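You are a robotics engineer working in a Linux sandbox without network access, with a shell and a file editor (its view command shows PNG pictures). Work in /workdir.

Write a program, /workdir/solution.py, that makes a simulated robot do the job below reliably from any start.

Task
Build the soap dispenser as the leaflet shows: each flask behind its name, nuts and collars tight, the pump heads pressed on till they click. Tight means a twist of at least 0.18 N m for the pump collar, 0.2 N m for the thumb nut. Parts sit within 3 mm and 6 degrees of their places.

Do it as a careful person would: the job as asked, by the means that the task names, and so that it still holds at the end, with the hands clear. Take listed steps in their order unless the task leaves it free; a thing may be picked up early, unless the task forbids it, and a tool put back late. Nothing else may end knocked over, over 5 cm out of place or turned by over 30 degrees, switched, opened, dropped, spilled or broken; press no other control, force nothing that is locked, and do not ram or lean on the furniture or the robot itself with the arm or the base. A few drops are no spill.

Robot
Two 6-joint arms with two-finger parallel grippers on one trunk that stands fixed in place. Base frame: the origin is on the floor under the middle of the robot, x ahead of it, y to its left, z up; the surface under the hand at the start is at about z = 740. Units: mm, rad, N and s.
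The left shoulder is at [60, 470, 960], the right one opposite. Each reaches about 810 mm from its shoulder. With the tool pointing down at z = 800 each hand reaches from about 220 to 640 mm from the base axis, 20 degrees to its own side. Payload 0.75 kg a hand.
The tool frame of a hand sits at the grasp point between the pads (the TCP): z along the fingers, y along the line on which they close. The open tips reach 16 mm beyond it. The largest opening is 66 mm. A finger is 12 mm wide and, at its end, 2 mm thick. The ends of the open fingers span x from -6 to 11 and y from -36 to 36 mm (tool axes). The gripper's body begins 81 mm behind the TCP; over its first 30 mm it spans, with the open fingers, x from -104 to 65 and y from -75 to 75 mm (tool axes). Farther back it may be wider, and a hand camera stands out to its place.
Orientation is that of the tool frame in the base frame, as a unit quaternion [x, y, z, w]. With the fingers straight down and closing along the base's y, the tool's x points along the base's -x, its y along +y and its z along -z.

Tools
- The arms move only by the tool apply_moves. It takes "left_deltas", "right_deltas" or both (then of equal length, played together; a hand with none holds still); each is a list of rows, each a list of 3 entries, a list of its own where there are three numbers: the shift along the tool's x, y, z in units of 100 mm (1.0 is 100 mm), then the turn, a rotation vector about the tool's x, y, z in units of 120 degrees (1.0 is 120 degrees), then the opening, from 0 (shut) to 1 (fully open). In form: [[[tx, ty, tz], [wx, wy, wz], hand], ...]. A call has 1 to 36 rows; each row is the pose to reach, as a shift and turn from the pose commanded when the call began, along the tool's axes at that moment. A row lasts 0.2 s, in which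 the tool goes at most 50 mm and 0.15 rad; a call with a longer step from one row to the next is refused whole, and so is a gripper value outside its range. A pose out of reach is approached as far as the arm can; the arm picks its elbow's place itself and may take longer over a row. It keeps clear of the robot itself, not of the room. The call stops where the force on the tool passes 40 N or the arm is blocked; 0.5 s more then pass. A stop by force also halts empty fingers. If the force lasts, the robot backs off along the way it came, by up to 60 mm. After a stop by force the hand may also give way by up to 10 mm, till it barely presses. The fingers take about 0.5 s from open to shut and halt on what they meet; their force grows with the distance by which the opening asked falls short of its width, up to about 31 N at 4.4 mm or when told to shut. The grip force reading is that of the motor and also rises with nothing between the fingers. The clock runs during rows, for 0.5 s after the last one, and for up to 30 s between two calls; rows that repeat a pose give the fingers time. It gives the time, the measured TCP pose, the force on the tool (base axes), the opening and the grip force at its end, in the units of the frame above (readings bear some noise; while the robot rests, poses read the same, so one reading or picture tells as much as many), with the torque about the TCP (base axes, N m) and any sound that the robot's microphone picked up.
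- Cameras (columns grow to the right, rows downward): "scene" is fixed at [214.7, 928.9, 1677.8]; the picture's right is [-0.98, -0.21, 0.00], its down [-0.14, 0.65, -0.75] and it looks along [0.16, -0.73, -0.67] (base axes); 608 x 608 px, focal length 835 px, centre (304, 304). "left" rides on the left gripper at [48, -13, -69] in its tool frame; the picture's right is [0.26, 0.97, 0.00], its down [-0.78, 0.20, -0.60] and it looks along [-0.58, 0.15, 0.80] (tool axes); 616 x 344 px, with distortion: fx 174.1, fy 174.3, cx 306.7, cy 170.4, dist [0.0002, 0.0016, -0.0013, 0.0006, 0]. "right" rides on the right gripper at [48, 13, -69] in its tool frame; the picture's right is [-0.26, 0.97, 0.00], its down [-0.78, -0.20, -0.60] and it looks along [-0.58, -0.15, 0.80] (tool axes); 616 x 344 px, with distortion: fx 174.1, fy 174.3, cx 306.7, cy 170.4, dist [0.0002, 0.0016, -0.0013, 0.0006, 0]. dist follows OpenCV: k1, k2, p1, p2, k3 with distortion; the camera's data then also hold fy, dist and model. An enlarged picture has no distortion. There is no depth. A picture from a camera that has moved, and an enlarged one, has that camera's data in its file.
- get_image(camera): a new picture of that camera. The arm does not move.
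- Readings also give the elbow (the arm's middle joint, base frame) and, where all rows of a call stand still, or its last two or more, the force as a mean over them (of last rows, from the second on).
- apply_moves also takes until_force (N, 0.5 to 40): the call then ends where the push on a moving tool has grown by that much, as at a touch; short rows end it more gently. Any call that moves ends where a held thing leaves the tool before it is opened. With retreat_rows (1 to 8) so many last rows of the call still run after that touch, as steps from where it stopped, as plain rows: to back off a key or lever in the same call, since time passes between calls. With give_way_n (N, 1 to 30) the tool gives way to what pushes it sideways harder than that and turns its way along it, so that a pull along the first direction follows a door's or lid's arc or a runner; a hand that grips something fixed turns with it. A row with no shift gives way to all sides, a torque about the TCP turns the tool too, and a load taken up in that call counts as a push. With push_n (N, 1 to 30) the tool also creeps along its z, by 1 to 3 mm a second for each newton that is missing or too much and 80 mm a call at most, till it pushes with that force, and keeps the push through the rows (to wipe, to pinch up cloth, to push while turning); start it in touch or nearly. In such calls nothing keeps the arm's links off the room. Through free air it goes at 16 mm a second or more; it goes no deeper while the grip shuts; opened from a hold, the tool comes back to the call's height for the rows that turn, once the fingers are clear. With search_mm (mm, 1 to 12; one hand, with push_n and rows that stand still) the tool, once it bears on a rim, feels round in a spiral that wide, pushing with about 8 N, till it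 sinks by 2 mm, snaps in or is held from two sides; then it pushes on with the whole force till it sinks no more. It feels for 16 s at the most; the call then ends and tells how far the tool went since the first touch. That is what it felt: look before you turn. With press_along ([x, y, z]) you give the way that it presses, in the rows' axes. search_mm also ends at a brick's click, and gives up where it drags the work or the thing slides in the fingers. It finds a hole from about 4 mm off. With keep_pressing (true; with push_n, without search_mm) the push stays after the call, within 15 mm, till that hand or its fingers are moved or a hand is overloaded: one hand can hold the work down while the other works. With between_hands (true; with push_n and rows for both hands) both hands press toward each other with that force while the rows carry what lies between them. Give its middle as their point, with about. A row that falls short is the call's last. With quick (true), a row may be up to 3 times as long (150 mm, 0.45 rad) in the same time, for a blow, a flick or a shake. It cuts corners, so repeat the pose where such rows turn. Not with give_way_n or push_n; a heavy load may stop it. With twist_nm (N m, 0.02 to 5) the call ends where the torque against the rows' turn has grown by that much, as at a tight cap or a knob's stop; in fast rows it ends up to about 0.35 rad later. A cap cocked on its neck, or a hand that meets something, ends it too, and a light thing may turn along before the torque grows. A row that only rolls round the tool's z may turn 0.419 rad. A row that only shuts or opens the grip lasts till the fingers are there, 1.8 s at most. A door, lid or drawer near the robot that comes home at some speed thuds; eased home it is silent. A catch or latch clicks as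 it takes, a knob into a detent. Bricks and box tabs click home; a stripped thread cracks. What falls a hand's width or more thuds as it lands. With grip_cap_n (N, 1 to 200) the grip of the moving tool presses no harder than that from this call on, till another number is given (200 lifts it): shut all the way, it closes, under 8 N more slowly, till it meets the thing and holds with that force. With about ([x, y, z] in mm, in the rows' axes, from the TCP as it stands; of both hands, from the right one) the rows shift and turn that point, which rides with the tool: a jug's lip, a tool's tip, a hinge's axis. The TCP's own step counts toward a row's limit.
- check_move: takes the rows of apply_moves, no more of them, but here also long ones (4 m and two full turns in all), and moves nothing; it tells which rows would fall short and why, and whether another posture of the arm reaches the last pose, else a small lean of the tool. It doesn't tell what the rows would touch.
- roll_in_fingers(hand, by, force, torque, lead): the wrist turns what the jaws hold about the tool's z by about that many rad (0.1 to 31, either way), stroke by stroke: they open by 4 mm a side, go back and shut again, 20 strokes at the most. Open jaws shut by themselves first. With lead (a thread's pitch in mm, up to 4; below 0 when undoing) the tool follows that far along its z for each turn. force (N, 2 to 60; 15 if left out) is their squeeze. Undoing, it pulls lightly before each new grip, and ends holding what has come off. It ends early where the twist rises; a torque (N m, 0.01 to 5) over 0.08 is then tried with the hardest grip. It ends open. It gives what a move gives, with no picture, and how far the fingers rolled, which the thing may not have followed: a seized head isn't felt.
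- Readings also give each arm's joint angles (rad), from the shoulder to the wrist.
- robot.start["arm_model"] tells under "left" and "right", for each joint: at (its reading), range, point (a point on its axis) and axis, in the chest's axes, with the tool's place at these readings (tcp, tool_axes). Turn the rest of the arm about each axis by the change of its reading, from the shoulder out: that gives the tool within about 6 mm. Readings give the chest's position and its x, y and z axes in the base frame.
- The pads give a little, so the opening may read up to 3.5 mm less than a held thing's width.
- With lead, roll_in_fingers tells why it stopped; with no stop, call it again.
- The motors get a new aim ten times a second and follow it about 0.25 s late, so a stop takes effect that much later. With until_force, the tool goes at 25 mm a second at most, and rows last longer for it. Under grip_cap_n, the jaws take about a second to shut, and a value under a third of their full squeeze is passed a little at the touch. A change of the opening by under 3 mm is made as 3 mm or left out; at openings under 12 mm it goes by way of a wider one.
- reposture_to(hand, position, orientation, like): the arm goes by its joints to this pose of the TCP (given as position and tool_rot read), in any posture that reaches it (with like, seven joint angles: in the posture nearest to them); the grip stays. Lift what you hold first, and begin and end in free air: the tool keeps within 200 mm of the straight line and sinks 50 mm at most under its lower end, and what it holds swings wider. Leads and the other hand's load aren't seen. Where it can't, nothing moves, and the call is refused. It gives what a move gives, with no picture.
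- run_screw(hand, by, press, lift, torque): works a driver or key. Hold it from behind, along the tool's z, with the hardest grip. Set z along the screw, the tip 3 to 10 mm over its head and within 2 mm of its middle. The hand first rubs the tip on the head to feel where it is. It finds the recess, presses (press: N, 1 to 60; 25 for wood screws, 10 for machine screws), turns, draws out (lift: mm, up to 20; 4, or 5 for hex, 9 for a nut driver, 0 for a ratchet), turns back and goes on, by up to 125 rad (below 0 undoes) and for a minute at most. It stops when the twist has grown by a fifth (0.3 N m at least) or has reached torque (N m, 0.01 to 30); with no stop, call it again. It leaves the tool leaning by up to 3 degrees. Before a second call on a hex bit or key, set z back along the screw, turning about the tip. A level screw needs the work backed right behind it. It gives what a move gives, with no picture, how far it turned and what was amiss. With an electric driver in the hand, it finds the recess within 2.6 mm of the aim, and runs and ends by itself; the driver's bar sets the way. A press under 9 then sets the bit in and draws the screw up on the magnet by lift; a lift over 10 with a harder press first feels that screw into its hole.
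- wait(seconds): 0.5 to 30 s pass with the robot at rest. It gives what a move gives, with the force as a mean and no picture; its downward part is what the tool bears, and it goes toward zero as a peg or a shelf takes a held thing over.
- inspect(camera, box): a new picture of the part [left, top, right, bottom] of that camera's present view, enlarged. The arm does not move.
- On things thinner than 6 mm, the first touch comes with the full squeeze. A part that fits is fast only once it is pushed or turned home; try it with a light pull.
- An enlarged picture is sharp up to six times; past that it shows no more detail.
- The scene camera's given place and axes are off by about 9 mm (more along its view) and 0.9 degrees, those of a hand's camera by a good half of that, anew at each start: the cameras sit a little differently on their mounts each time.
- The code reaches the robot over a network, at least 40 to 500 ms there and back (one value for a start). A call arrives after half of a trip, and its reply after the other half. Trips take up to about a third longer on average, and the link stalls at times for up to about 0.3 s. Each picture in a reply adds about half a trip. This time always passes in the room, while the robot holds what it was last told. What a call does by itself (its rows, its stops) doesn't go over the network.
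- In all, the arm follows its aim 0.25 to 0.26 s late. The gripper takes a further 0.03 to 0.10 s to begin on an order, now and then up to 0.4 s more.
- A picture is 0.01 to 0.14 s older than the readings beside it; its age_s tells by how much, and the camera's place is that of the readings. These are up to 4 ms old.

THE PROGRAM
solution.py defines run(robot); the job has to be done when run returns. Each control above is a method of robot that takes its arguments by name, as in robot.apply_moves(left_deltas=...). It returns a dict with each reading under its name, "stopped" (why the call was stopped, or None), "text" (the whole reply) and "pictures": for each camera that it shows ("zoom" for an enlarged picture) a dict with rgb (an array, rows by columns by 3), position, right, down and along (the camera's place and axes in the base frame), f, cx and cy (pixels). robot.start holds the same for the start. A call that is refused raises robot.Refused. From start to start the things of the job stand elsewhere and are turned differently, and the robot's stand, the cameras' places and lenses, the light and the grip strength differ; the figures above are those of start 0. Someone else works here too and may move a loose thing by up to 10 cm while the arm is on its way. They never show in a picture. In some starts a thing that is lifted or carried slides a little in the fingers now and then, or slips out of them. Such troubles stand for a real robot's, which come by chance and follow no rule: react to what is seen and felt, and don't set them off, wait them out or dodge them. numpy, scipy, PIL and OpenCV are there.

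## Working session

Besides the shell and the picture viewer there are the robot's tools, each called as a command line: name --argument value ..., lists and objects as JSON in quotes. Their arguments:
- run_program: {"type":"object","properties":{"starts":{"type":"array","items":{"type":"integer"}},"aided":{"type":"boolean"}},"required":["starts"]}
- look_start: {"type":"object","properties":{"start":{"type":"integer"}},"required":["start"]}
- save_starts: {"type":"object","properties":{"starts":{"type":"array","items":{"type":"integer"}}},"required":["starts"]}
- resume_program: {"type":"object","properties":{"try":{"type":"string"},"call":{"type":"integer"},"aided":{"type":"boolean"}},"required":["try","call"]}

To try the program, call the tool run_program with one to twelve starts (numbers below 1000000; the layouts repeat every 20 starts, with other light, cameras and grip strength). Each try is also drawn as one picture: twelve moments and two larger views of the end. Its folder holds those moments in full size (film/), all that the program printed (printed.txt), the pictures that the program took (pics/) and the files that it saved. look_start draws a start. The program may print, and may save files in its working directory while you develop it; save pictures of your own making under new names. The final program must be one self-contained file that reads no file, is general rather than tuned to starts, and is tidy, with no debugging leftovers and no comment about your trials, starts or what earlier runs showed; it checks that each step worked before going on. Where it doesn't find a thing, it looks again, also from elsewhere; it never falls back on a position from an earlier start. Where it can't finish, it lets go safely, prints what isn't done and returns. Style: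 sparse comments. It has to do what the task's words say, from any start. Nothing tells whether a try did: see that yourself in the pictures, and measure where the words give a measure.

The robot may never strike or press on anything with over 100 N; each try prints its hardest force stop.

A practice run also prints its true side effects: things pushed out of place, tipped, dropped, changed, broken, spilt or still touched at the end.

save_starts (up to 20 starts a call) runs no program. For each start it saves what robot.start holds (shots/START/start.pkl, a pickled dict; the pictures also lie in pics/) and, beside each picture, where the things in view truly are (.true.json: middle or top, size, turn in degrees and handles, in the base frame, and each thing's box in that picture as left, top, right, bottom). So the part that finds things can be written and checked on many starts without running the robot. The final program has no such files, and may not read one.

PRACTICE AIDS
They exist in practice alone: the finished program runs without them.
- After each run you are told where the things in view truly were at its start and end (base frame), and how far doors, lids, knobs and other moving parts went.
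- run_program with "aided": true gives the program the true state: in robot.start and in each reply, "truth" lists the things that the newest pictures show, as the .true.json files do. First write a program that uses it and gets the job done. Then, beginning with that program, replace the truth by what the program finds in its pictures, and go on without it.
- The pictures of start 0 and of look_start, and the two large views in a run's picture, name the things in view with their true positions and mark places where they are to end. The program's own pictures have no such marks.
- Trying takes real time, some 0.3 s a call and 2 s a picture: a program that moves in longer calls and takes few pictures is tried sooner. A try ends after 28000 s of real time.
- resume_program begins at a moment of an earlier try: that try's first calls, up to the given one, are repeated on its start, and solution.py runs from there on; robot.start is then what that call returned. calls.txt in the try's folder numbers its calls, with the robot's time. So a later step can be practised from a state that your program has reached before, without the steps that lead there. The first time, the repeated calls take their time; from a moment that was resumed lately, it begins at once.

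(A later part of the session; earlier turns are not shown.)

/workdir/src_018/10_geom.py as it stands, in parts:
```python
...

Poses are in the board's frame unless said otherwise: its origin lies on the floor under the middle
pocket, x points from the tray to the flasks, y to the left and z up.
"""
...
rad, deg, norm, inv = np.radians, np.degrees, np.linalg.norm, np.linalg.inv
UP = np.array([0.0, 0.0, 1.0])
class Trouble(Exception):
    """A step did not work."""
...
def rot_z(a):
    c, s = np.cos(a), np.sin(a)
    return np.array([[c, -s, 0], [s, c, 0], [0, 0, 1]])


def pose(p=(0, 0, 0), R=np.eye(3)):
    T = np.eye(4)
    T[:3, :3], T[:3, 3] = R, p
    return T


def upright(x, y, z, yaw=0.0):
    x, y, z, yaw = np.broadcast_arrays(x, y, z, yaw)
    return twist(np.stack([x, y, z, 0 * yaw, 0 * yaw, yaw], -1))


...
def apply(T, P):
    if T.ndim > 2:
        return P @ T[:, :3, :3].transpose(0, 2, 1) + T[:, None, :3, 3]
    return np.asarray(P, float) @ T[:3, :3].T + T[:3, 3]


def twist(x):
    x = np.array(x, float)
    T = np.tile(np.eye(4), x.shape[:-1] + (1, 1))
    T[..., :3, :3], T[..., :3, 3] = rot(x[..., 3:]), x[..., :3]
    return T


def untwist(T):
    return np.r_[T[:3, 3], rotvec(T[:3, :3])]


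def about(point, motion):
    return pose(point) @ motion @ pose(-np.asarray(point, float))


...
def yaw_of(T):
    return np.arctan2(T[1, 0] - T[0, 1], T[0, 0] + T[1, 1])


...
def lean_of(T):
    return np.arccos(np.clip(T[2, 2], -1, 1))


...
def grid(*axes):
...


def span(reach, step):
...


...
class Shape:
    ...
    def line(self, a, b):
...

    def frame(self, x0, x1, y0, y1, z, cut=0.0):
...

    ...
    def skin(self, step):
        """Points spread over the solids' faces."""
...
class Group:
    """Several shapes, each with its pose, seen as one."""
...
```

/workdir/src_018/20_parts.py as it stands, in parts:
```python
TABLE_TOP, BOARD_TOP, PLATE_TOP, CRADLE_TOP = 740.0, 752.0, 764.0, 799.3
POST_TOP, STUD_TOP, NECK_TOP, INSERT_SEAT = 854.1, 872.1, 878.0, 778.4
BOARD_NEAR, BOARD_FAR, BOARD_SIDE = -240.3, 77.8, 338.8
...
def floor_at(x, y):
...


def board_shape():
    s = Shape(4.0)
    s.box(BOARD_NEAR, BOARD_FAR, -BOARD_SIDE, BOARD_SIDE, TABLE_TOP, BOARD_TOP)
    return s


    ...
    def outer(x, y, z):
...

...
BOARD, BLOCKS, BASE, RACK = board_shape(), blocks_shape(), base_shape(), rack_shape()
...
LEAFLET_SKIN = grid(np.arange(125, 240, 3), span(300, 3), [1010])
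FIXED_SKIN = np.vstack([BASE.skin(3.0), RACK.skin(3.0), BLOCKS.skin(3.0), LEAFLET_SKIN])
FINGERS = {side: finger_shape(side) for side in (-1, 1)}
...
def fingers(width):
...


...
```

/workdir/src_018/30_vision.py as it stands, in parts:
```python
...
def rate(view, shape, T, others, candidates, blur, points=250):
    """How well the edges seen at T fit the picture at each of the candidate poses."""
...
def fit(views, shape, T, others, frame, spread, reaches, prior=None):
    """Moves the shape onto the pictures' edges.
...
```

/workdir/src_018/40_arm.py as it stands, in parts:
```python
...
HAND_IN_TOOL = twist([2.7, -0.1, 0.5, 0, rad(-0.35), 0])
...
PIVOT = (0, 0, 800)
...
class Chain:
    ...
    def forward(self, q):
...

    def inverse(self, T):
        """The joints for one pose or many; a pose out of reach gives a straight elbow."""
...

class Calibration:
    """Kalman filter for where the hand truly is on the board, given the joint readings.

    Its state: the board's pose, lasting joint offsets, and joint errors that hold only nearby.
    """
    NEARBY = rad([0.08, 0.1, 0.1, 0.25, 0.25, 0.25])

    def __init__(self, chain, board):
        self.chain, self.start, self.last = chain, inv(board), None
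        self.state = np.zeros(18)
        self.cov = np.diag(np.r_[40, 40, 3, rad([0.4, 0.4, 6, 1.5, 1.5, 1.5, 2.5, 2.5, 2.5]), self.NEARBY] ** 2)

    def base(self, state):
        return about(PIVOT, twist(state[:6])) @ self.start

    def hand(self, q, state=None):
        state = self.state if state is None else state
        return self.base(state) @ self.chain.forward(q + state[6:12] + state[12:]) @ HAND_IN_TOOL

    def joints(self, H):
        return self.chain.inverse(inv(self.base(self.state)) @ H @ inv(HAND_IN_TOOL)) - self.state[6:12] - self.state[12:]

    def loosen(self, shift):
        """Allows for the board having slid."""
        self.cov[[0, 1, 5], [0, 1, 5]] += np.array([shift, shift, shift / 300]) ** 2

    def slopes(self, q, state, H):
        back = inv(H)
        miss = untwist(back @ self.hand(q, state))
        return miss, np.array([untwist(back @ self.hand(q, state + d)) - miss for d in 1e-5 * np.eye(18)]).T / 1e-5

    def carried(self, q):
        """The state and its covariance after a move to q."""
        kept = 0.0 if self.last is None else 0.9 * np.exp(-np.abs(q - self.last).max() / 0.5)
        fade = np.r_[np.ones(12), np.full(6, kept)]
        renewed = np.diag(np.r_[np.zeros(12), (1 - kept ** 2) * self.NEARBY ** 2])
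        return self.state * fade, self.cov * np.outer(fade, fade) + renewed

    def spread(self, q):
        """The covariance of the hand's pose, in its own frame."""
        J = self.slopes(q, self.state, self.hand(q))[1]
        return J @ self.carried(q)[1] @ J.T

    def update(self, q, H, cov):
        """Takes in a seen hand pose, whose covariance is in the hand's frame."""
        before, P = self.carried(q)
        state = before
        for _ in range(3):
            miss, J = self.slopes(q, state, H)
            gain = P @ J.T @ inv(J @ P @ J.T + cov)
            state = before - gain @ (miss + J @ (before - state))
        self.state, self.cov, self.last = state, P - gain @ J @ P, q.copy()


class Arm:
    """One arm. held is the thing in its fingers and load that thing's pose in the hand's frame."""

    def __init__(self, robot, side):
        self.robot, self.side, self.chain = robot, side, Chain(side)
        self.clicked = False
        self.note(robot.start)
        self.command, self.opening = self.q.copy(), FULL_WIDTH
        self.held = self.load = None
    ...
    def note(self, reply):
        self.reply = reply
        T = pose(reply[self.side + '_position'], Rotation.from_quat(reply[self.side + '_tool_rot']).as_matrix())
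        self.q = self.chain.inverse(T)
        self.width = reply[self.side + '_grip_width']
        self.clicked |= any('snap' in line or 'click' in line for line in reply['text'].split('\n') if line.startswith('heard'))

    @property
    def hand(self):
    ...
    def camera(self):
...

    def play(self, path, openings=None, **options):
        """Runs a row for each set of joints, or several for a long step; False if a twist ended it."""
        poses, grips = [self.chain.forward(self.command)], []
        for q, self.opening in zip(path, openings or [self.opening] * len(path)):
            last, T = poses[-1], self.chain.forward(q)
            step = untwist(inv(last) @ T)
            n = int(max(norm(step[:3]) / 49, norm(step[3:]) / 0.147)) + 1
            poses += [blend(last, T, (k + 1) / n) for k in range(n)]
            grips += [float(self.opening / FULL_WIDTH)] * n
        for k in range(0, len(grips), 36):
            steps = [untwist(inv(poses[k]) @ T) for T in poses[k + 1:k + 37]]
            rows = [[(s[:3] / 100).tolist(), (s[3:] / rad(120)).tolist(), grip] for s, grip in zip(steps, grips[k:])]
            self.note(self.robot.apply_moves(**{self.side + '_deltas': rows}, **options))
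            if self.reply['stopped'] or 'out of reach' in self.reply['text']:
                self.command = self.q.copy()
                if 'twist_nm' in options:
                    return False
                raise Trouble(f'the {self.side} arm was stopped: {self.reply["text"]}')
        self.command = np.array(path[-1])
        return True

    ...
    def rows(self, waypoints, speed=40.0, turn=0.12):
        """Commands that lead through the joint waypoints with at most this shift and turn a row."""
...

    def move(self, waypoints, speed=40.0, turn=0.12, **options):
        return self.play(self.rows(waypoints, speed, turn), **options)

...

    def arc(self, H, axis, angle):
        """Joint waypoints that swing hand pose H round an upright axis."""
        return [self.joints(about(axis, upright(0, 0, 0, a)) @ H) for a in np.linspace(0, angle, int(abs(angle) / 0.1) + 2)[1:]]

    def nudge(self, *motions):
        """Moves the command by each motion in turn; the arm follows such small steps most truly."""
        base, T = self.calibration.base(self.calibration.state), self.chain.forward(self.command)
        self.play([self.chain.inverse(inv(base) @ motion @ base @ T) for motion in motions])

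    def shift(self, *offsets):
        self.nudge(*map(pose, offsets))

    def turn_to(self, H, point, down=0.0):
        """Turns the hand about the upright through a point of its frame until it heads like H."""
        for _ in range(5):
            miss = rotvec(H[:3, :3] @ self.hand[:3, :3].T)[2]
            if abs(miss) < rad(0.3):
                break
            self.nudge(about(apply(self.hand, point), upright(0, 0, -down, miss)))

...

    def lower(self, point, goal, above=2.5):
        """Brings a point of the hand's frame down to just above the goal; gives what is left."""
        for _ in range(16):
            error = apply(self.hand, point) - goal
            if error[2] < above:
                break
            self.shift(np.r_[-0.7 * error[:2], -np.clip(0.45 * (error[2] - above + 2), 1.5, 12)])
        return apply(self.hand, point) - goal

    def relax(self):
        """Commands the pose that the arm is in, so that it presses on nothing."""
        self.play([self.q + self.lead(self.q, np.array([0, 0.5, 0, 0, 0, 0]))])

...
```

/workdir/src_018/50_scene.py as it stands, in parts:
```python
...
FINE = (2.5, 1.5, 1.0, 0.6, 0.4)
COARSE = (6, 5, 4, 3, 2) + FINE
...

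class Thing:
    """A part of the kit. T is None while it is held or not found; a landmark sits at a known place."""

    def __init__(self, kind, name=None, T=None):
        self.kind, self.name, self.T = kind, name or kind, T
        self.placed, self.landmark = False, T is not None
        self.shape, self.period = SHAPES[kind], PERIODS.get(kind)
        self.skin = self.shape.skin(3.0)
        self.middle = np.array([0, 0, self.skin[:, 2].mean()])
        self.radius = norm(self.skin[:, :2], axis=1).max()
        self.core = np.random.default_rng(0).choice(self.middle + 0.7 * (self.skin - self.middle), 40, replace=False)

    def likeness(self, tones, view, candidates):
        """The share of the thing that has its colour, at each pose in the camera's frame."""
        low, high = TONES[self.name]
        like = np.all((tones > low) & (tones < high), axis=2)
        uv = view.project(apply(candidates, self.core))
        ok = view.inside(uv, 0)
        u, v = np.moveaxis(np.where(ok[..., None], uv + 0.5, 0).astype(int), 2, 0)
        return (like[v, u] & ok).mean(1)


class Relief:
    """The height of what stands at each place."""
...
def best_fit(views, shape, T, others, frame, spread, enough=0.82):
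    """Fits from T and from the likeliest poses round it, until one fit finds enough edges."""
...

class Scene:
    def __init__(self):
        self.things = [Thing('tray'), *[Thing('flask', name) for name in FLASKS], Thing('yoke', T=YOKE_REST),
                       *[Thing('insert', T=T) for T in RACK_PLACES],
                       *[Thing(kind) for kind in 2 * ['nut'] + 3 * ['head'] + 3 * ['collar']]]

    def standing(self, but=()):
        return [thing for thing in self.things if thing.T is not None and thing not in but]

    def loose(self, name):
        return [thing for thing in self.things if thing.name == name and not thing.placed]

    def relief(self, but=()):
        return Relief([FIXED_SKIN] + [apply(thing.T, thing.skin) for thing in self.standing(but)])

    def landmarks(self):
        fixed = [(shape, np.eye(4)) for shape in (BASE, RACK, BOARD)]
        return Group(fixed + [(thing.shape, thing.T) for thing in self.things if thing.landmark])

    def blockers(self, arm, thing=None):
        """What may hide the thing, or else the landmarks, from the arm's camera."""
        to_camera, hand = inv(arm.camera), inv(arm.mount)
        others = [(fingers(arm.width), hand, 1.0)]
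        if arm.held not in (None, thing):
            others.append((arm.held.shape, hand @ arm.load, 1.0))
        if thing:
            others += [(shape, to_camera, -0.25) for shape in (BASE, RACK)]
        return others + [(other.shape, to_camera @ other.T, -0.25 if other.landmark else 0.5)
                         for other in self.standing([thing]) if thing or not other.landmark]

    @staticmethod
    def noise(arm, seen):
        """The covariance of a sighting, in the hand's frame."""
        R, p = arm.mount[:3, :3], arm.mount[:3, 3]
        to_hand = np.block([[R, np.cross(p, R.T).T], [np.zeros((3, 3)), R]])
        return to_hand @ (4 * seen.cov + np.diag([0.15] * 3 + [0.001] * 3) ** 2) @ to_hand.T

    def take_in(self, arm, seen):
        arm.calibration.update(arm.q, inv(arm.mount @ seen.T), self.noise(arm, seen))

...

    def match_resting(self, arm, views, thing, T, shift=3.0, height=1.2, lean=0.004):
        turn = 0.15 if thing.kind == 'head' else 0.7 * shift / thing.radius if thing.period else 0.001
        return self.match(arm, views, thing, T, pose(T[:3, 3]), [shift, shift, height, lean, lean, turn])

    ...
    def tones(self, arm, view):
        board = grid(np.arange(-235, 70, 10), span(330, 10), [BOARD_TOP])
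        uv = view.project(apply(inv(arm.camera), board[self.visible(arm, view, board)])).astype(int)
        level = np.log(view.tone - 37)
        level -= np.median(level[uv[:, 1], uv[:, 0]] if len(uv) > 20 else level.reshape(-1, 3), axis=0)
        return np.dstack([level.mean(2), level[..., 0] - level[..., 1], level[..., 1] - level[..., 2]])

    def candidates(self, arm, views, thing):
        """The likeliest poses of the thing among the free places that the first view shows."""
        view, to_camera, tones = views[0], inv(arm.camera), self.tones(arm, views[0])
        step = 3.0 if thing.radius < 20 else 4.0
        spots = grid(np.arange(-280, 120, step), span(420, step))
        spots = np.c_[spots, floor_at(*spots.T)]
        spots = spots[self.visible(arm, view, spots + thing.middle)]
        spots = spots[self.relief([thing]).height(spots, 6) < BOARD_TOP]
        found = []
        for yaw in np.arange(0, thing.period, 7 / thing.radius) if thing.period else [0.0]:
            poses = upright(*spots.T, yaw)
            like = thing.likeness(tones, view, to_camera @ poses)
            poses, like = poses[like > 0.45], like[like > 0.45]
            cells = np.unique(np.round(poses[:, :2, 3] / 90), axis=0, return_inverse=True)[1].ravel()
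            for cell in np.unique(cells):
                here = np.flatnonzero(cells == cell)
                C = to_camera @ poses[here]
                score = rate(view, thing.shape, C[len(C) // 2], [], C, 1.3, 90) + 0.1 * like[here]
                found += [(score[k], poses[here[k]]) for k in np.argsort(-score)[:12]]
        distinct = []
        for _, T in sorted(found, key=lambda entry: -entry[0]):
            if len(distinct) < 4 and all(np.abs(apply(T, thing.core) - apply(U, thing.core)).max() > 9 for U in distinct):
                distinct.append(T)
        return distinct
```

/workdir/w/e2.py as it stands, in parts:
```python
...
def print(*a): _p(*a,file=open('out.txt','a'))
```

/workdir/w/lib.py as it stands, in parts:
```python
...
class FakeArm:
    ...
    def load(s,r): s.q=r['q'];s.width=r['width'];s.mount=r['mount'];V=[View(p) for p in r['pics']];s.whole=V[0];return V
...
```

```bash
cd /workdir && cat > w/fz.py <<'E'
import glob,re,sys,numpy as np
run,kind=sys.argv[1:3];skip=float(sys.argv[3])
for f in sorted(glob.glob('runs/%s_*/out.txt'%run)):
    if sys.argv[4:] and f.split('start')[1][:-8] not in sys.argv[4:]: continue
    C={int(c.split()[0].strip('#')):c for c in open(f[:-7]+'calls.log').read().split('\n#')}
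    for l in open(f).read().split('\n'):
        if 'reach_for' in l and 'cost' in l: side=l.split(' cost')[0].split()[-1];direct='direct True' in l
        if 'feel '+kind in l and direct:
            seg=l.split(' rot')[0].split('|')[1:];n=int(l.split()[0][1:])-len(seg)+1;o=[]
            for k,s in enumerate(seg):
                z=float(s.split()[2])
                if z<skip and n+k in C: o.append(('w' if s[0]=='w' else '')+'%.0f:%.0f'%(z,eval(re.search(side+'_ft_force: (.*)',C[n+k]).group(1))[2]))
            print(f.split('start')[1][:-8],side[0],l.split()[4][0],' '.join(o[:16]))
E
python3 w/fz.py 018 collar 15 40 41 42 43 44 45; python3 w/fz.py 018 yoke 28 45 46 47
```

```text
40 r T 12:2 11:2 9:2 8:3 5:3 3:3 0:3 -1:4 -1:5 -1:6
40 l T 14:3 12:2 9:2 7:2 5:3 4:3 1:4 -0:4 -0:6 -0:9
40 r T 15:3 12:2 11:4 10:4 10:5 w4:2 4:2 4:3 3:3 0:2 -1:4 -2:5 -2:9
41 l F 14:2 13:2 13:5 13:6 w12:6 w12:7 w12:4 w12:5 w12:5 w12:6 w12:5 w12:5 12:5
41 l T 14:2 11:3 9:4 7:3 5:3 2:3 0:3 0:3 0:7
41 l T 15:3 13:3 11:3 8:2 6:2 4:3 1:3 1:5 1:9
41 r T 11:-1 10:0 10:-1 7:-1 8:0 7:0 6:2 4:-1 4:1 1:0 1:2 1:2
42 r T 14:3 9:2 8:3 6:0 7:3 -0:2 -0:2 -0:2
42 l T 14:3 13:4 10:2 6:2 4:3 4:3 2:2 1:2 0:4 0:8
42 r T 11:2 11:2 10:2 w6:2 6:2 5:2 5:3 5:6 5:7 5:8 5:9 5:9 w-0:4 -0:3 -0:5 -0:6
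43 l F 14:3 14:4 14:5 14:8 w14:7 w14:6 w14:6 w14:5 w14:7 w14:5 w14:8 w14:5 14:5
43 l T 13:3 10:2 9:4 7:3 5:3 2:2 0:5 0:5 0:8
43 l T 14:3 14:3 12:3 9:3 6:3 5:4 2:2 -0:4 -0:7 -0:9
43 r F 14:-0 12:-1 13:-0 13:-0 w14:0 14:0
43 r T 15:-1 14:-1 12:-1 12:0 11:-1 11:0 8:0 9:-0 6:-1 6:1 7:1 w7:1 w4:-0 4:-2 4:0 4:1
44 r T 15:3 15:2 12:1 8:1 5:2 5:2 5:2 w1:2 1:1 -0:5 -0:5 -0:6
44 l T 13:3 10:4 8:3 6:2 3:3 1:2 0:6 0:8
44 r T 13:0 13:1 12:1 12:2 9:0 8:2 7:1 6:2 4:3 3:3 3:4 2:3 1:7 1:8 1:9
45 r F 13:3 12:5 12:7 12:6 w13:5 w13:3 w13:6 w13:3 w12:7 w13:3 w12:8 w13:3 13:4
45 r F 14:2 11:1 11:2 11:6 w11:5 w11:4 w11:7 w11:2 w11:6 w11:2 w11:7 w11:2 11:3
45 r T 14:2 12:2 10:2 9:2 6:1 5:2 4:2 4:2 2:2 1:3 -0:6 -1:7 -1:8
45 l F 13:0 13:-2 14:-1 w13:-3
45 l T 13:-0 14:-0 13:0 13:1 10:-0 8:1 8:0 8:1 w8:1 w4:-1 4:-1 7:-0 7:2 7:2 3:1 3:3
45 r F 27:-3 27:-2 27:-3 w27:-4
45 r T 27:-1 27:-1 28:-1 28:0 27:-0 23:0 23:0 23:2 w22:-0 w19:1 19:-2 19:-2 19:-1 19:0 19:2 19:2
46 r F 28:1 26:2 25:1 22:2 20:2 18:2 15:1 9:2 5:3 5:4 4:6 w4:7 w4:8 w4:5 w4:6 w5:5
46 r F 26:-2 26:-2 26:-1 25:-1 25:0 24:1 23:2 23:3 23:4 w23:-0 w23:2 w23:1 w23:-0 w23:-0 w23:-3 w23:1
46 r F 25:1 24:3 24:6 w24:2 w23:2 w23:2 w23:4 w24:1 w18:-2 18:-1 18:-2 18:0 17:1 16:2 15:2 8:2
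47 l T 27:2 27:0 24:1 24:2 24:2 w16:-1 16:-1 14:2 10:2 6:4 3:5 3:7 3:8 3:8 3:10 3:11
```

```bash
cd /workdir && for k in "flask" insert collar head nut yoke; do echo -n "$k: "; grep -h "sits -> True.* $k " runs/018_start4[0-479]/out.txt runs/018_start5*/out.txt | awk '{printf "%.1f ", sqrt($(NF-5)^2+$(NF-4)^2)}' | cut -c1-260; echo; done; python3 w/fz.py 018 head 14 40 41 42 43 44 47; grep -h "match insert" runs/018_start4[01]/out.txt | grep " 778" | cut -c1-100 | head
```

```text
flask: 0.4 0.0 0.4 0.6 0.6 0.5 0.7 0.1 1.1 0.3 0.6 1.1 0.9 0.4 1.1 0.6 0.7 0.3 0.4 0.9 0.4 0.6 0.4 1.1 0.9 0.7 0.6 

insert: 0.9 0.7 0.2 1.5 0.2 0.4 1.0 0.8 1.3 0.5 1.5 1.7 0.6 1.5 0.9 1.3 1.3 1.0 0.1 1.3 0.3 0.7 1.8 0.9 0.8 1.3 0.8 0.4 0.9 1.3 0.8 

collar: 1.0 1.4 0.8 0.4 0.7 1.9 1.5 1.4 1.0 0.2 1.0 1.6 2.4 1.0 0.8 1.4 1.5 1.0 2.0 1.2 1.7 1.5 0.9 0.1 2.6 2.2 0.3 0.9 0.5 0.5 1.3 0.7 1.1 0.6 0.1 2.0 0.5 0.5 0.3 1.1 2.5 0.7 0.4 0.7 0.2 0.3 0.9 1.3 0.9 0.6 2.3 0.2 1.7 0.6 1.2 1.7 1.4 0.8 1.1 2.2 

head: 2.1 2.5 0.4 1.1 0.6 2.4 1.0 1.4 0.9 2.1 1.8 0.2 1.9 1.3 1.4 2.7 0.6 1.0 0.0 1.3 1.5 0.5 2.3 1.2 2.4 0.8 0.8 1.8 3.0 1.0 1.4 1.0 2.2 1.7 1.1 1.1 1.8 1.1 2.3 1.4 

nut: 0.3 0.2 0.8 0.5 0.3 0.0 0.5 1.3 0.2 0.2 0.4 0.1 0.6 1.6 0.4 0.8 1.3 1.1 0.8 0.6 1.0 0.7 0.9 0.8 0.4 1.2 0.2 1.7 1.0 1.7 0.3 0.3 0.3 0.6 0.2 0.8 

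yoke: 1.0 0.2 1.0 0.8 1.0 0.6 1.2 0.8 0.9 

40 l T 13:3 12:3 9:4 8:3 6:3 3:3 1:2 -1:4 -0:5 -0:6
40 l T 12:3 11:2 9:3 7:3 4:4 2:2 0:4 0:5 0:7
40 r T 12:3 12:2 8:3 5:2 4:2 2:2 -0:2 -0:2 -1:6 -1:6 -1:8
41 l T 13:0 12:1 11:2 9:1 8:1 6:1 6:2 5:3 4:2 2:2 2:2 2:3
41 l T 13:2 12:2 11:3 10:3 9:3 8:3 4:2 3:3 1:4 1:5 1:7
41 l T 12:2 12:2 12:3 11:6 w12:1 w10:0 w7:2 7:1 7:2 8:2 7:3 5:4 2:4 2:7 2:8 2:9
42 l T 11:3 8:1 7:-0 7:1 4:2 4:1 4:2 4:3 w2:1 2:1 2:4 2:4
42 l T 14:-0 14:-0 11:0 10:0 10:2 9:2 6:1 4:1 4:2 4:2 w1:-0 1:0 1:1 2:1
42 r F 14:-0 12:-0 10:-1 10:0 5:-1 5:0 5:-1 w12:-1 w10:4 w10:2 10:0
42 r T 11:-1 12:-1 9:1 6:0 6:1 4:-2 2:-1 0:0 0:1 0:1
43 l T 13:0 11:1 9:2 9:2 8:2 6:1 4:1 1:0 0:2 0:3 0:3
43 l T 14:1 12:-0 12:1 11:1 9:1 8:2 7:2 5:0 5:2 5:2 3:3 3:3 0:3 -1:4 -0:5 -1:8
43 l F 11:0 11:1 9:2 8:3 8:3 8:2 w11:0 w8:3 w10:2 w8:1 w9:2 9:3
43 l F 11:0 9:1 9:0 9:2 w11:2 w12:-2 12:-2
43 l F 14:0 12:1 12:1 9:1 8:1 8:2 8:3 w11:2 11:1
44 l T 12:2 11:3 9:3 7:4 5:4 2:3 1:2 1:4 1:6
44 l T 13:3 12:2 9:3 6:3 5:3 4:3 2:3 0:5 0:6 0:7
44 r T 10:0 8:0 6:0 4:2 3:1 1:2 -1:6 -1:7 -1:8
47 l T 11:3 11:2 9:4 8:4 5:3 3:2 1:3 0:4 0:6 -0:6
47 l T 13:-0 11:0 9:0 6:-0 6:0 5:1 4:0 4:0 1:1 1:2 -1:1 -1:4 -1:5
47 r T 11:3 10:2 9:3 8:6 4:4 1:4 1:4 0:5 0:8
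[559 896s]   match insert 0.92/189 -0.9 0.2 -0.8 0.1 -0.0 0.0 @ -0.1 59.6 778.4
[606 947s]   match insert 0.91/192 -0.7 -0.2 -1.1 0.0 -0.0 -0.0 @ 0.0 0.0 778.4
[656 1000s]   match insert 0.80/111 0.2 -0.0 -1.8 0.0 0.0 0.0 @ -0.2 -60.4 778.4
[602 884s]   match insert 0.93/152 0.6 1.3 -0.8 -0.0 0.0 0.0 @ 0.0 -60.0 778.4
[606 894s]   match insert 0.93/210 -0.2 -0.1 -0.2 0.0 -0.1 -0.0 @ 0.6 -58.7 778.4
[609 896s]   match insert 0.89/167 -0.1 -0.1 0.3 -0.0 -0.0 -0.0 @ 0.5 -58.8 778.2
[649 930s]   match insert 0.96/151 -0.2 0.0 -0.3 0.0 -0.1 -0.0 @ 0.4 59.6 778.4
[700 978s]   match insert 0.96/161 -0.1 0.5 -0.6 -0.0 -0.0 0.0 @ 0.6 0.1 778.4
[750 1022s]   match insert 0.91/143 0.3 0.9 -0.9 -0.0 -0.0 0.0 @ -0.1 -60.5 778.4
```

```bash
cd /workdir && cat > w/zres.py <<'E'
import glob,sys,numpy as np,collections
D=collections.defaultdict(list)
for f in sorted(glob.glob('runs/%s_*/out.txt'%sys.argv[1])):
    for l in open(f):
        if ' match ' in l:
            w=l.split();sh,n=w[-11].split('/')
            if float(sh)>.85 and int(n)>100: D[w[-12],w[-1]].append([float(x) for x in w[-10:-7]])
for k in sorted(D):
    if len(D[k])>=14: print(k,len(D[k]),'median',np.median(D[k],0).round(2),'sd z %.2f'%np.std(D[k],0)[2])
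E
python3 w/zres.py 018; python3 - <<'E'
import json
for t in json.load(open('/workdir/shots/3/pics/000_scene.true.json'))['things']:
    if 'insert' in t['name'] or 'lotion' in t['name']: print(t)
E
```

```text
('collar', '752.0') 148 median [ 0.6 -0.1  0.1] sd z 0.69
('collar', '866.9') 32 median [-0.4  -0.05 -0.1 ] sd z 0.40
('collar', '872.9') 66 median [0.1  0.05 0.  ] sd z 0.67
('flask', '752.0') 28 median [-0.2   0.95  0.4 ] sd z 0.54
('head', '752.0') 90 median [0.35 0.   0.1 ] sd z 0.56
('head', '898.6') 26 median [ 0.65 -0.6  -1.2 ] sd z 0.71
('insert', '753.7') 35 median [ 0.1 -0.3  1.6] sd z 0.90
('insert', '778.4') 36 median [-0.2   0.35 -0.45] sd z 0.46
('nut', '752.0') 48 median [-0.4 -0.4  0. ] sd z 0.96
('nut', '859.1') 25 median [ 0.1  0.2 -0.1] sd z 0.34
('nut', '861.9') 16 median [ 0.1   0.   -0.25] sd z 0.33
('nut', '865.0') 46 median [-0.15  0.    0.1 ] sd z 0.33
('tray', '752.0') 26 median [-0.15 -0.05  0.4 ] sd z 1.68
('yoke', '764.0') 15 median [ 0.  -0.1  0.1] sd z 0.20
{'name': 'pump insert', 'centre': [571.0, -89.0, 821.0], 'size': [23.0, 23.0, 131.0], 'yaw': -89.0, 'tilt': 0, 'foot_top_z': [756.0, 887.0], 'box': [233, 214, 247, 234]}
{'name': 'pump insert', 'centre': [571.0, -144.0, 821.0], 'size': [23.0, 23.0, 131.0], 'yaw': -89.0, 'tilt': 0, 'foot_top_z': [756.0, 887.0], 'box': [235, 193, 249, 213]}
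{'name': 'lotion flask', 'centre': [465.0, 371.0, 809.0], 'size': [44.0, 44.0, 114.0], 'yaw': 136.0, 'tilt': 0, 'foot_top_z': [752.0, 866.0], 'box': [283, 474, 334, 552]}
{'name': 'pump insert', 'centre': [572.0, -199.0, 821.0], 'size': [23.0, 23.0, 131.0], 'yaw': -89.0, 'tilt': 0, 'foot_top_z': [756.0, 887.0], 'box': [237, 174, 250, 194]}
```

```bash
cd /workdir && cat > /tmp/ed1.py <<'E'
import re
def sub(f,a,b):
    s=open(f).read();assert s.count(a)==1,(f,a,s.count(a));open(f,'w').write(s.replace(a,b))
def cut(f,a,b,new):
    s=open(f).read();i=s.index(a);j=s.index(b,i) if b else len(s);open(f,'w').write(s[:i]+new+s[j:])
E
cp /tmp/ed1.py w/ed.py && python3 - <<'E'
exec(open('/workdir/w/ed.py').read())
f='/workdir/src/10_geom.py'
sub(f,"Poses are in the board's frame unless said otherwise: its origin lies on the floor under the middle\npocket,","Poses are in the stand's frame unless said otherwise: its origin lies on the floor under the middle\npocket,")
f='/workdir/src/20_parts.py'
sub(f,"878.0, 778.4","878.0, 777.9");sub(f,"753.7","755.6")
sub(f,"def board_shape():","def on_plate(T):\n    return -90 < T[0, 3] < 39 and abs(T[1, 3]) < 125\n\n\ndef board_shape():")
sub(f,"FIXED_SKIN = np.vstack([BASE.skin(3.0), RACK.skin(3.0), BLOCKS.skin(3.0), LEAFLET_SKIN])","BASE_SKIN, BOARD_SKIN = BASE.skin(3.0), np.vstack([RACK.skin(3.0), BLOCKS.skin(3.0), LEAFLET_SKIN])")
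f='/workdir/src/40_arm.py'
cut(f,"class Calibration:","class Arm:",'''class Calibration:
    """Kalman filter for where the hand truly is, given the joint readings.

    Its state: the board's pose, lasting joint offsets, joint errors that hold only nearby, and the
    board's shift and turn under the stand, which may slide on it.
    """
    NEARBY = rad([0.08, 0.1, 0.1, 0.25, 0.25, 0.25])

    def __init__(self, chain, board):
        self.chain, self.start, self.last = chain, inv(board), np.zeros(6)
        self.state = np.zeros(21)
        self.cov = np.diag(np.r_[40, 40, 3, rad([0.4, 0.4, 6, 1.5, 1.5, 1.5, 2.5, 2.5, 2.5]), self.NEARBY, 0, 0, 0] ** 2)

    @staticmethod
    def board(state):
        return pose((*state[18:20], 0), rot_z(state[20]))

    def base(self, state):
        return self.board(state) @ about(PIVOT, twist(state[:6])) @ self.start

    def hand(self, q, state=None):
        state = self.state if state is None else state
        return self.base(state) @ self.chain.forward(q + state[6:12] + state[12:18]) @ HAND_IN_TOOL

    def joints(self, H):
        tool = inv(self.base(self.state)) @ H @ inv(HAND_IN_TOOL)
        return self.chain.inverse(tool) - self.state[6:12] - self.state[12:18]

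    def loosen(self, shift):
        """Allows for the stand having slid by about that much, and the board by less."""
        k = [18, 19, 20, 0, 1, 5]
        self.cov[k, k] += (shift / np.array([1, 1, 120, 3, 3, 900])) ** 2

    @property
    def loose(self):
        return self.cov[18, 18] + self.cov[19, 19] > 2.5

    def adopt(self, other):
        """Takes over what the other arm knows of the stand's sliding."""
        self.state[18:] = other.state[18:]
        self.loosen(1.5)

    def slopes(self, q, state, H, on_stand):
        """How far the hand lies from H, and how that changes with the state."""
        free, back = np.r_[np.ones(18), np.full(3, on_stand)], inv(H)
        state = np.where(free, state, self.state)
        miss = untwist(back @ self.hand(q, state))
        return miss, np.array([untwist(back @ self.hand(q, state + d)) - miss for d in 1e-5 * np.diag(free)]).T / 1e-5

    def carried(self, q):
        """The state and its covariance after a move to q."""
        moved = np.abs(q - self.last).max()
        kept = 0.9 * np.exp(-moved / 0.5) if moved else 1.0
        fade, renewed = np.ones(21), np.zeros(21)
        fade[12:18], renewed[12:18] = kept, (1 - kept ** 2) * self.NEARBY ** 2
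        return self.state * fade, self.cov * np.outer(fade, fade) + np.diag(renewed)

    def spread(self, q, on_stand):
        """The covariance of the hand's pose against the stand or the board, in the hand's frame."""
        J = self.slopes(q, self.state, self.hand(q), on_stand)[1]
        return J @ self.carried(q)[1] @ J.T

    def update(self, q, H, cov, on_stand):
        """Takes in a hand pose seen against the stand or the board."""
        before, P = self.carried(q)
        state = before
        for _ in range(3):
            miss, J = self.slopes(q, state, H, on_stand)
            gain = P @ J.T @ inv(J @ P @ J.T + cov)
            state = before - gain @ (miss + J @ (before - state))
        kept = np.eye(21) - gain @ J
        self.state, self.cov, self.last = state, kept @ P @ kept.T + gain @ cov @ gain.T, q.copy()


''')
sub(f,"""        self.width = reply[self.side + '_grip_width']
        self.clicked |= any('snap' in line or 'click' in line for line in reply['text'].split('\\n') if line.startswith('heard'))
""","""        self.width, self.push = reply[self.side + '_grip_width'], reply[self.side + '_ft_force'][2]
        heard = ' '.join(line for line in reply['text'].split('\\n') if line.startswith('heard'))
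        self.clicked |= 'snap' in heard or 'click' in heard
""")
sub(f,"""                if 'twist_nm' in options:
                    return False
                raise Trouble(f'the {self.side} arm was stopped: {self.reply["text"]}')""","""                if 'torque grew' in self.reply['text']:
                    return False
                raise Trouble(f'the {self.side} arm was stopped: {self.reply["stopped"] or "out of reach"}')""")
cut(f,"    def move(self, waypoints","    def joints(self, H):\n        \"\"\"The joints for a hand pose, which",'''    def move(self, waypoints, speed=40.0, turn=0.12, trust=0.25):
        """Goes through free air. The robot's commanded pose strays from ours, as the miss at the end shows."""
        self.play(self.rows(waypoints, speed, turn))
        miss = (self.chain.forward(self.q) - self.chain.forward(waypoints[-1]))[:3, 3]
        self.command = self.chain.inverse(pose(trust * miss.clip(-8, 8)) @ self.chain.forward(self.command))

''')
cut(f,"    def arc(self","    def nudge(",'''    def arc(self, H, axis, angle, drift=np.zeros(3)):
        """Joint waypoints that swing hand pose H round an upright axis, which drifts meanwhile."""
        parts = np.linspace(0, 1, int(abs(angle) / 0.1) + 2)[1:]
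        return [self.joints(about(axis, upright(*(s * drift), s * angle)) @ H) for s in parts]

''')
cut(f,"    def shift(self","    def turn_to(",'''    def shift(self, offset):
        self.nudge(pose(offset))

''')
cut(f,"    def lower(self","    def relax(",'''    def lower(self, point, goal, least, rim=0.0):
        """Lowers a point of the hand's frame toward the goal until it bears on something; gives its height.

        It ends at the height least at the latest, and goes slowly where it may meet a rim.
        """
        error, idle = apply(self.hand, point) - goal, 0.0
        for _ in range(60):
            height = error[2]
            if height < least or idle > 4 and (height < 2 or self.push > 4.6) or idle > 24 or self.push > 16:
                break
            down = np.clip(0.45 * (height - rim), 2.2, 12) if height > rim - 8 else np.clip(0.5 * height, 2.2, 7)
            self.shift(np.r_[-0.65 * error[:2], -down])
            error = apply(self.hand, point) - goal
            idle = idle + down if height - error[2] < 0.2 * down else 0.0
        return error[2]

''')
f='/workdir/src/50_scene.py'
sub(f,'''class Thing:
''','''class Fixture:
    """The stand, or something fixed to the board."""

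    def __init__(self, shape):
        self.shape, self.T, self.placed, self.landmark = shape, np.eye(4), shape is BASE, True


class Thing:
''')
sub(f,"""        self.placed, self.landmark = False, T is not None
""","""        self.placed, self.landmark, self.origin = False, T is not None, T
""")
sub(f,"""        self.middle = np.array([0, 0, self.skin[:, 2].mean()])
""","""        self.middle, self.top = self.skin[:, 2].mean() * UP, self.skin[:, 2].max() * UP
""")
sub(f,"""    def likeness(self""","""    def settle(self, T, height):
        \"\"\"Stands the thing upright under where its top was seen.\"\"\"
        self.T = upright(*apply(T, self.top)[:2], height, yaw_of(T))

    def likeness(self""")
sub(f,"""class Scene:
    def __init__(self):
""","""def search(views, shape, T, others, offsets, tries, reaches):
    \"\"\"Fits from the likeliest of many poses far round T.\"\"\"
    candidates = T @ twist(offsets)
    score, fits = rate(views[0], shape, T, others, candidates, 2.5), []
    for _ in range(tries):
        C = candidates[score.argmax()]
        fits.append(fit(views, shape, C, others, np.eye(4), [25, 25, 25, 0.07, 0.07, 0.07], reaches))
        score[norm(candidates[:, :3, 3] - C[:3, 3], axis=1) < 2.5 * reaches[0]] = -1
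    return max(fits, key=lambda seen: seen.share)


class Scene:
    def __init__(self):
        self.stand, self.rack, self.board = Fixture(BASE), Fixture(RACK), Fixture(BOARD)
""")
cut(f,"    def relief(self, but","    @staticmethod\n    def noise",'''    def relief(self, but=()):
        fixed = [BASE_SKIN, apply(self.board.T, BOARD_SKIN)]
        return Relief(fixed + [apply(thing.T, thing.skin) for thing in self.standing(but)])

    def landmarks(self):
        return [self.stand, self.rack, self.board] + [thing for thing in self.things if thing.landmark]

    def blockers(self, arm, sought):
        """What may hide the sought things from the arm's camera."""
        to_camera, hand = inv(arm.camera), inv(arm.mount)
        others = [(fingers(arm.width), hand, 1.0)]
        if arm.held and arm.held not in sought:
            others.append((arm.held.shape, hand @ arm.load, 1.0))
        return others + [(other.shape, to_camera @ other.T, -0.25 if other.landmark else 0.5)
                         for other in [self.stand, self.rack] + self.standing() if other not in sought]

''')
cut(f,"    def take_in(","    def match_resting(",'''    def take_in(self, arm, seen, on_stand=True):
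        """Refines the calibration; where that shifts the board, what lies on it goes along."""
        calibration = arm.calibration
        calibration.update(arm.q, inv(arm.mount @ seen.T), self.noise(arm, seen), on_stand)
        motion = calibration.board(calibration.state) @ inv(self.board.T)
        for thing in [self.board, self.rack] + [thing for thing in self.standing() if not on_plate(thing.T)]:
            thing.T = motion @ thing.T

    def locate(self, arm, views):
        """Searches the pictures for the board with the stand, wherever it is."""
        marks = self.landmarks()
        offsets = grid(span(140, 7), span(160, 7), [0], [0], [0], span(rad(16), rad(4)))
        group = Group([(mark.shape, mark.T) for mark in marks])
        return search(views, group, inv(arm.camera), self.blockers(arm, marks), offsets, 6, COARSE)

    def sight(self, arm, views, marks):
        """Fits landmarks near where they are expected and, if that works, refines the calibration."""
        group, on_stand = Group([(mark.shape, mark.T) for mark in marks]), self.stand in marks
        T, others = inv(arm.camera), self.blockers(arm, marks)
        spread = 2 * arm.calibration.spread(arm.q, on_stand) + np.diag([0.7, 0.7, 0.7, 0.002, 0.002, 0.002]) ** 2
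        seen = best_fit(views, group, T, others, inv(arm.mount), spread)
        seen = fit(views, group, seen.T, others, np.eye(4), [4, 4, 4, 0.015, 0.015, 0.015], FINE[-2:], T)
        if on_stand and arm.calibration.loose and seen.share < 0.72 and seen.count > 40:
            offsets = grid(span(30, 3), span(30, 3), [0], [0], [0], span(rad(8), rad(2)))
            afar = search(views, group, T, others, offsets, 2, COARSE[3:])
            level = lean_of(arm.camera @ afar.T) < 0.025 and abs(apply(arm.camera @ afar.T, PIVOT)[2] - PIVOT[2]) < 4
            if level and afar.share > max(seen.share + 0.08, 0.65) and afar.count > 120:
                arm.calibration.loosen(10)
                self.take_in(arm, afar)
                return True
        miss = untwist(arm.mount @ seen.T @ arm.hand)
        if miss @ inv(spread + self.noise(arm, seen)) @ miss < 16:
            good = seen.count > 80 and seen.share > 0.62 or seen.count > 35 and seen.share > 0.8
        else:
            good = seen.count > 150 and seen.share > 0.82
        if good:
            self.take_in(arm, seen, on_stand)
        return good

    def sight_each(self, arm, views):
        """Sights the board and then the stand; tells whether the stand was found."""
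        arm.calibration.loosen(0.3)
        self.sight(arm, views, [mark for mark in self.landmarks() if not mark.placed])
        return self.sight(arm, views, [mark for mark in self.landmarks() if mark.placed])

    def match(self, arm, views, thing, T, frame, spread):
        """Fits a thing near T. All poses, the fit's too, are in the stand's frame."""
        to_camera, others = inv(arm.camera), self.blockers(arm, [thing])
        seen = best_fit(views, thing.shape, to_camera @ T, others, to_camera @ frame, spread, 0.88)
        seen.T = arm.camera @ seen.T
        return seen

''')
sub(f,"spots = np.c_[spots, floor_at(*spots.T)]","spots = apply(self.board.T, np.c_[spots, floor_at(*spots.T)])")
sub(f,"board = grid(np.arange(-235, 70, 10), span(330, 10), [BOARD_TOP])","board = apply(self.board.T, grid(np.arange(-235, 70, 10), span(330, 10), [BOARD_TOP]))")
E
```

```text
(no output)
```

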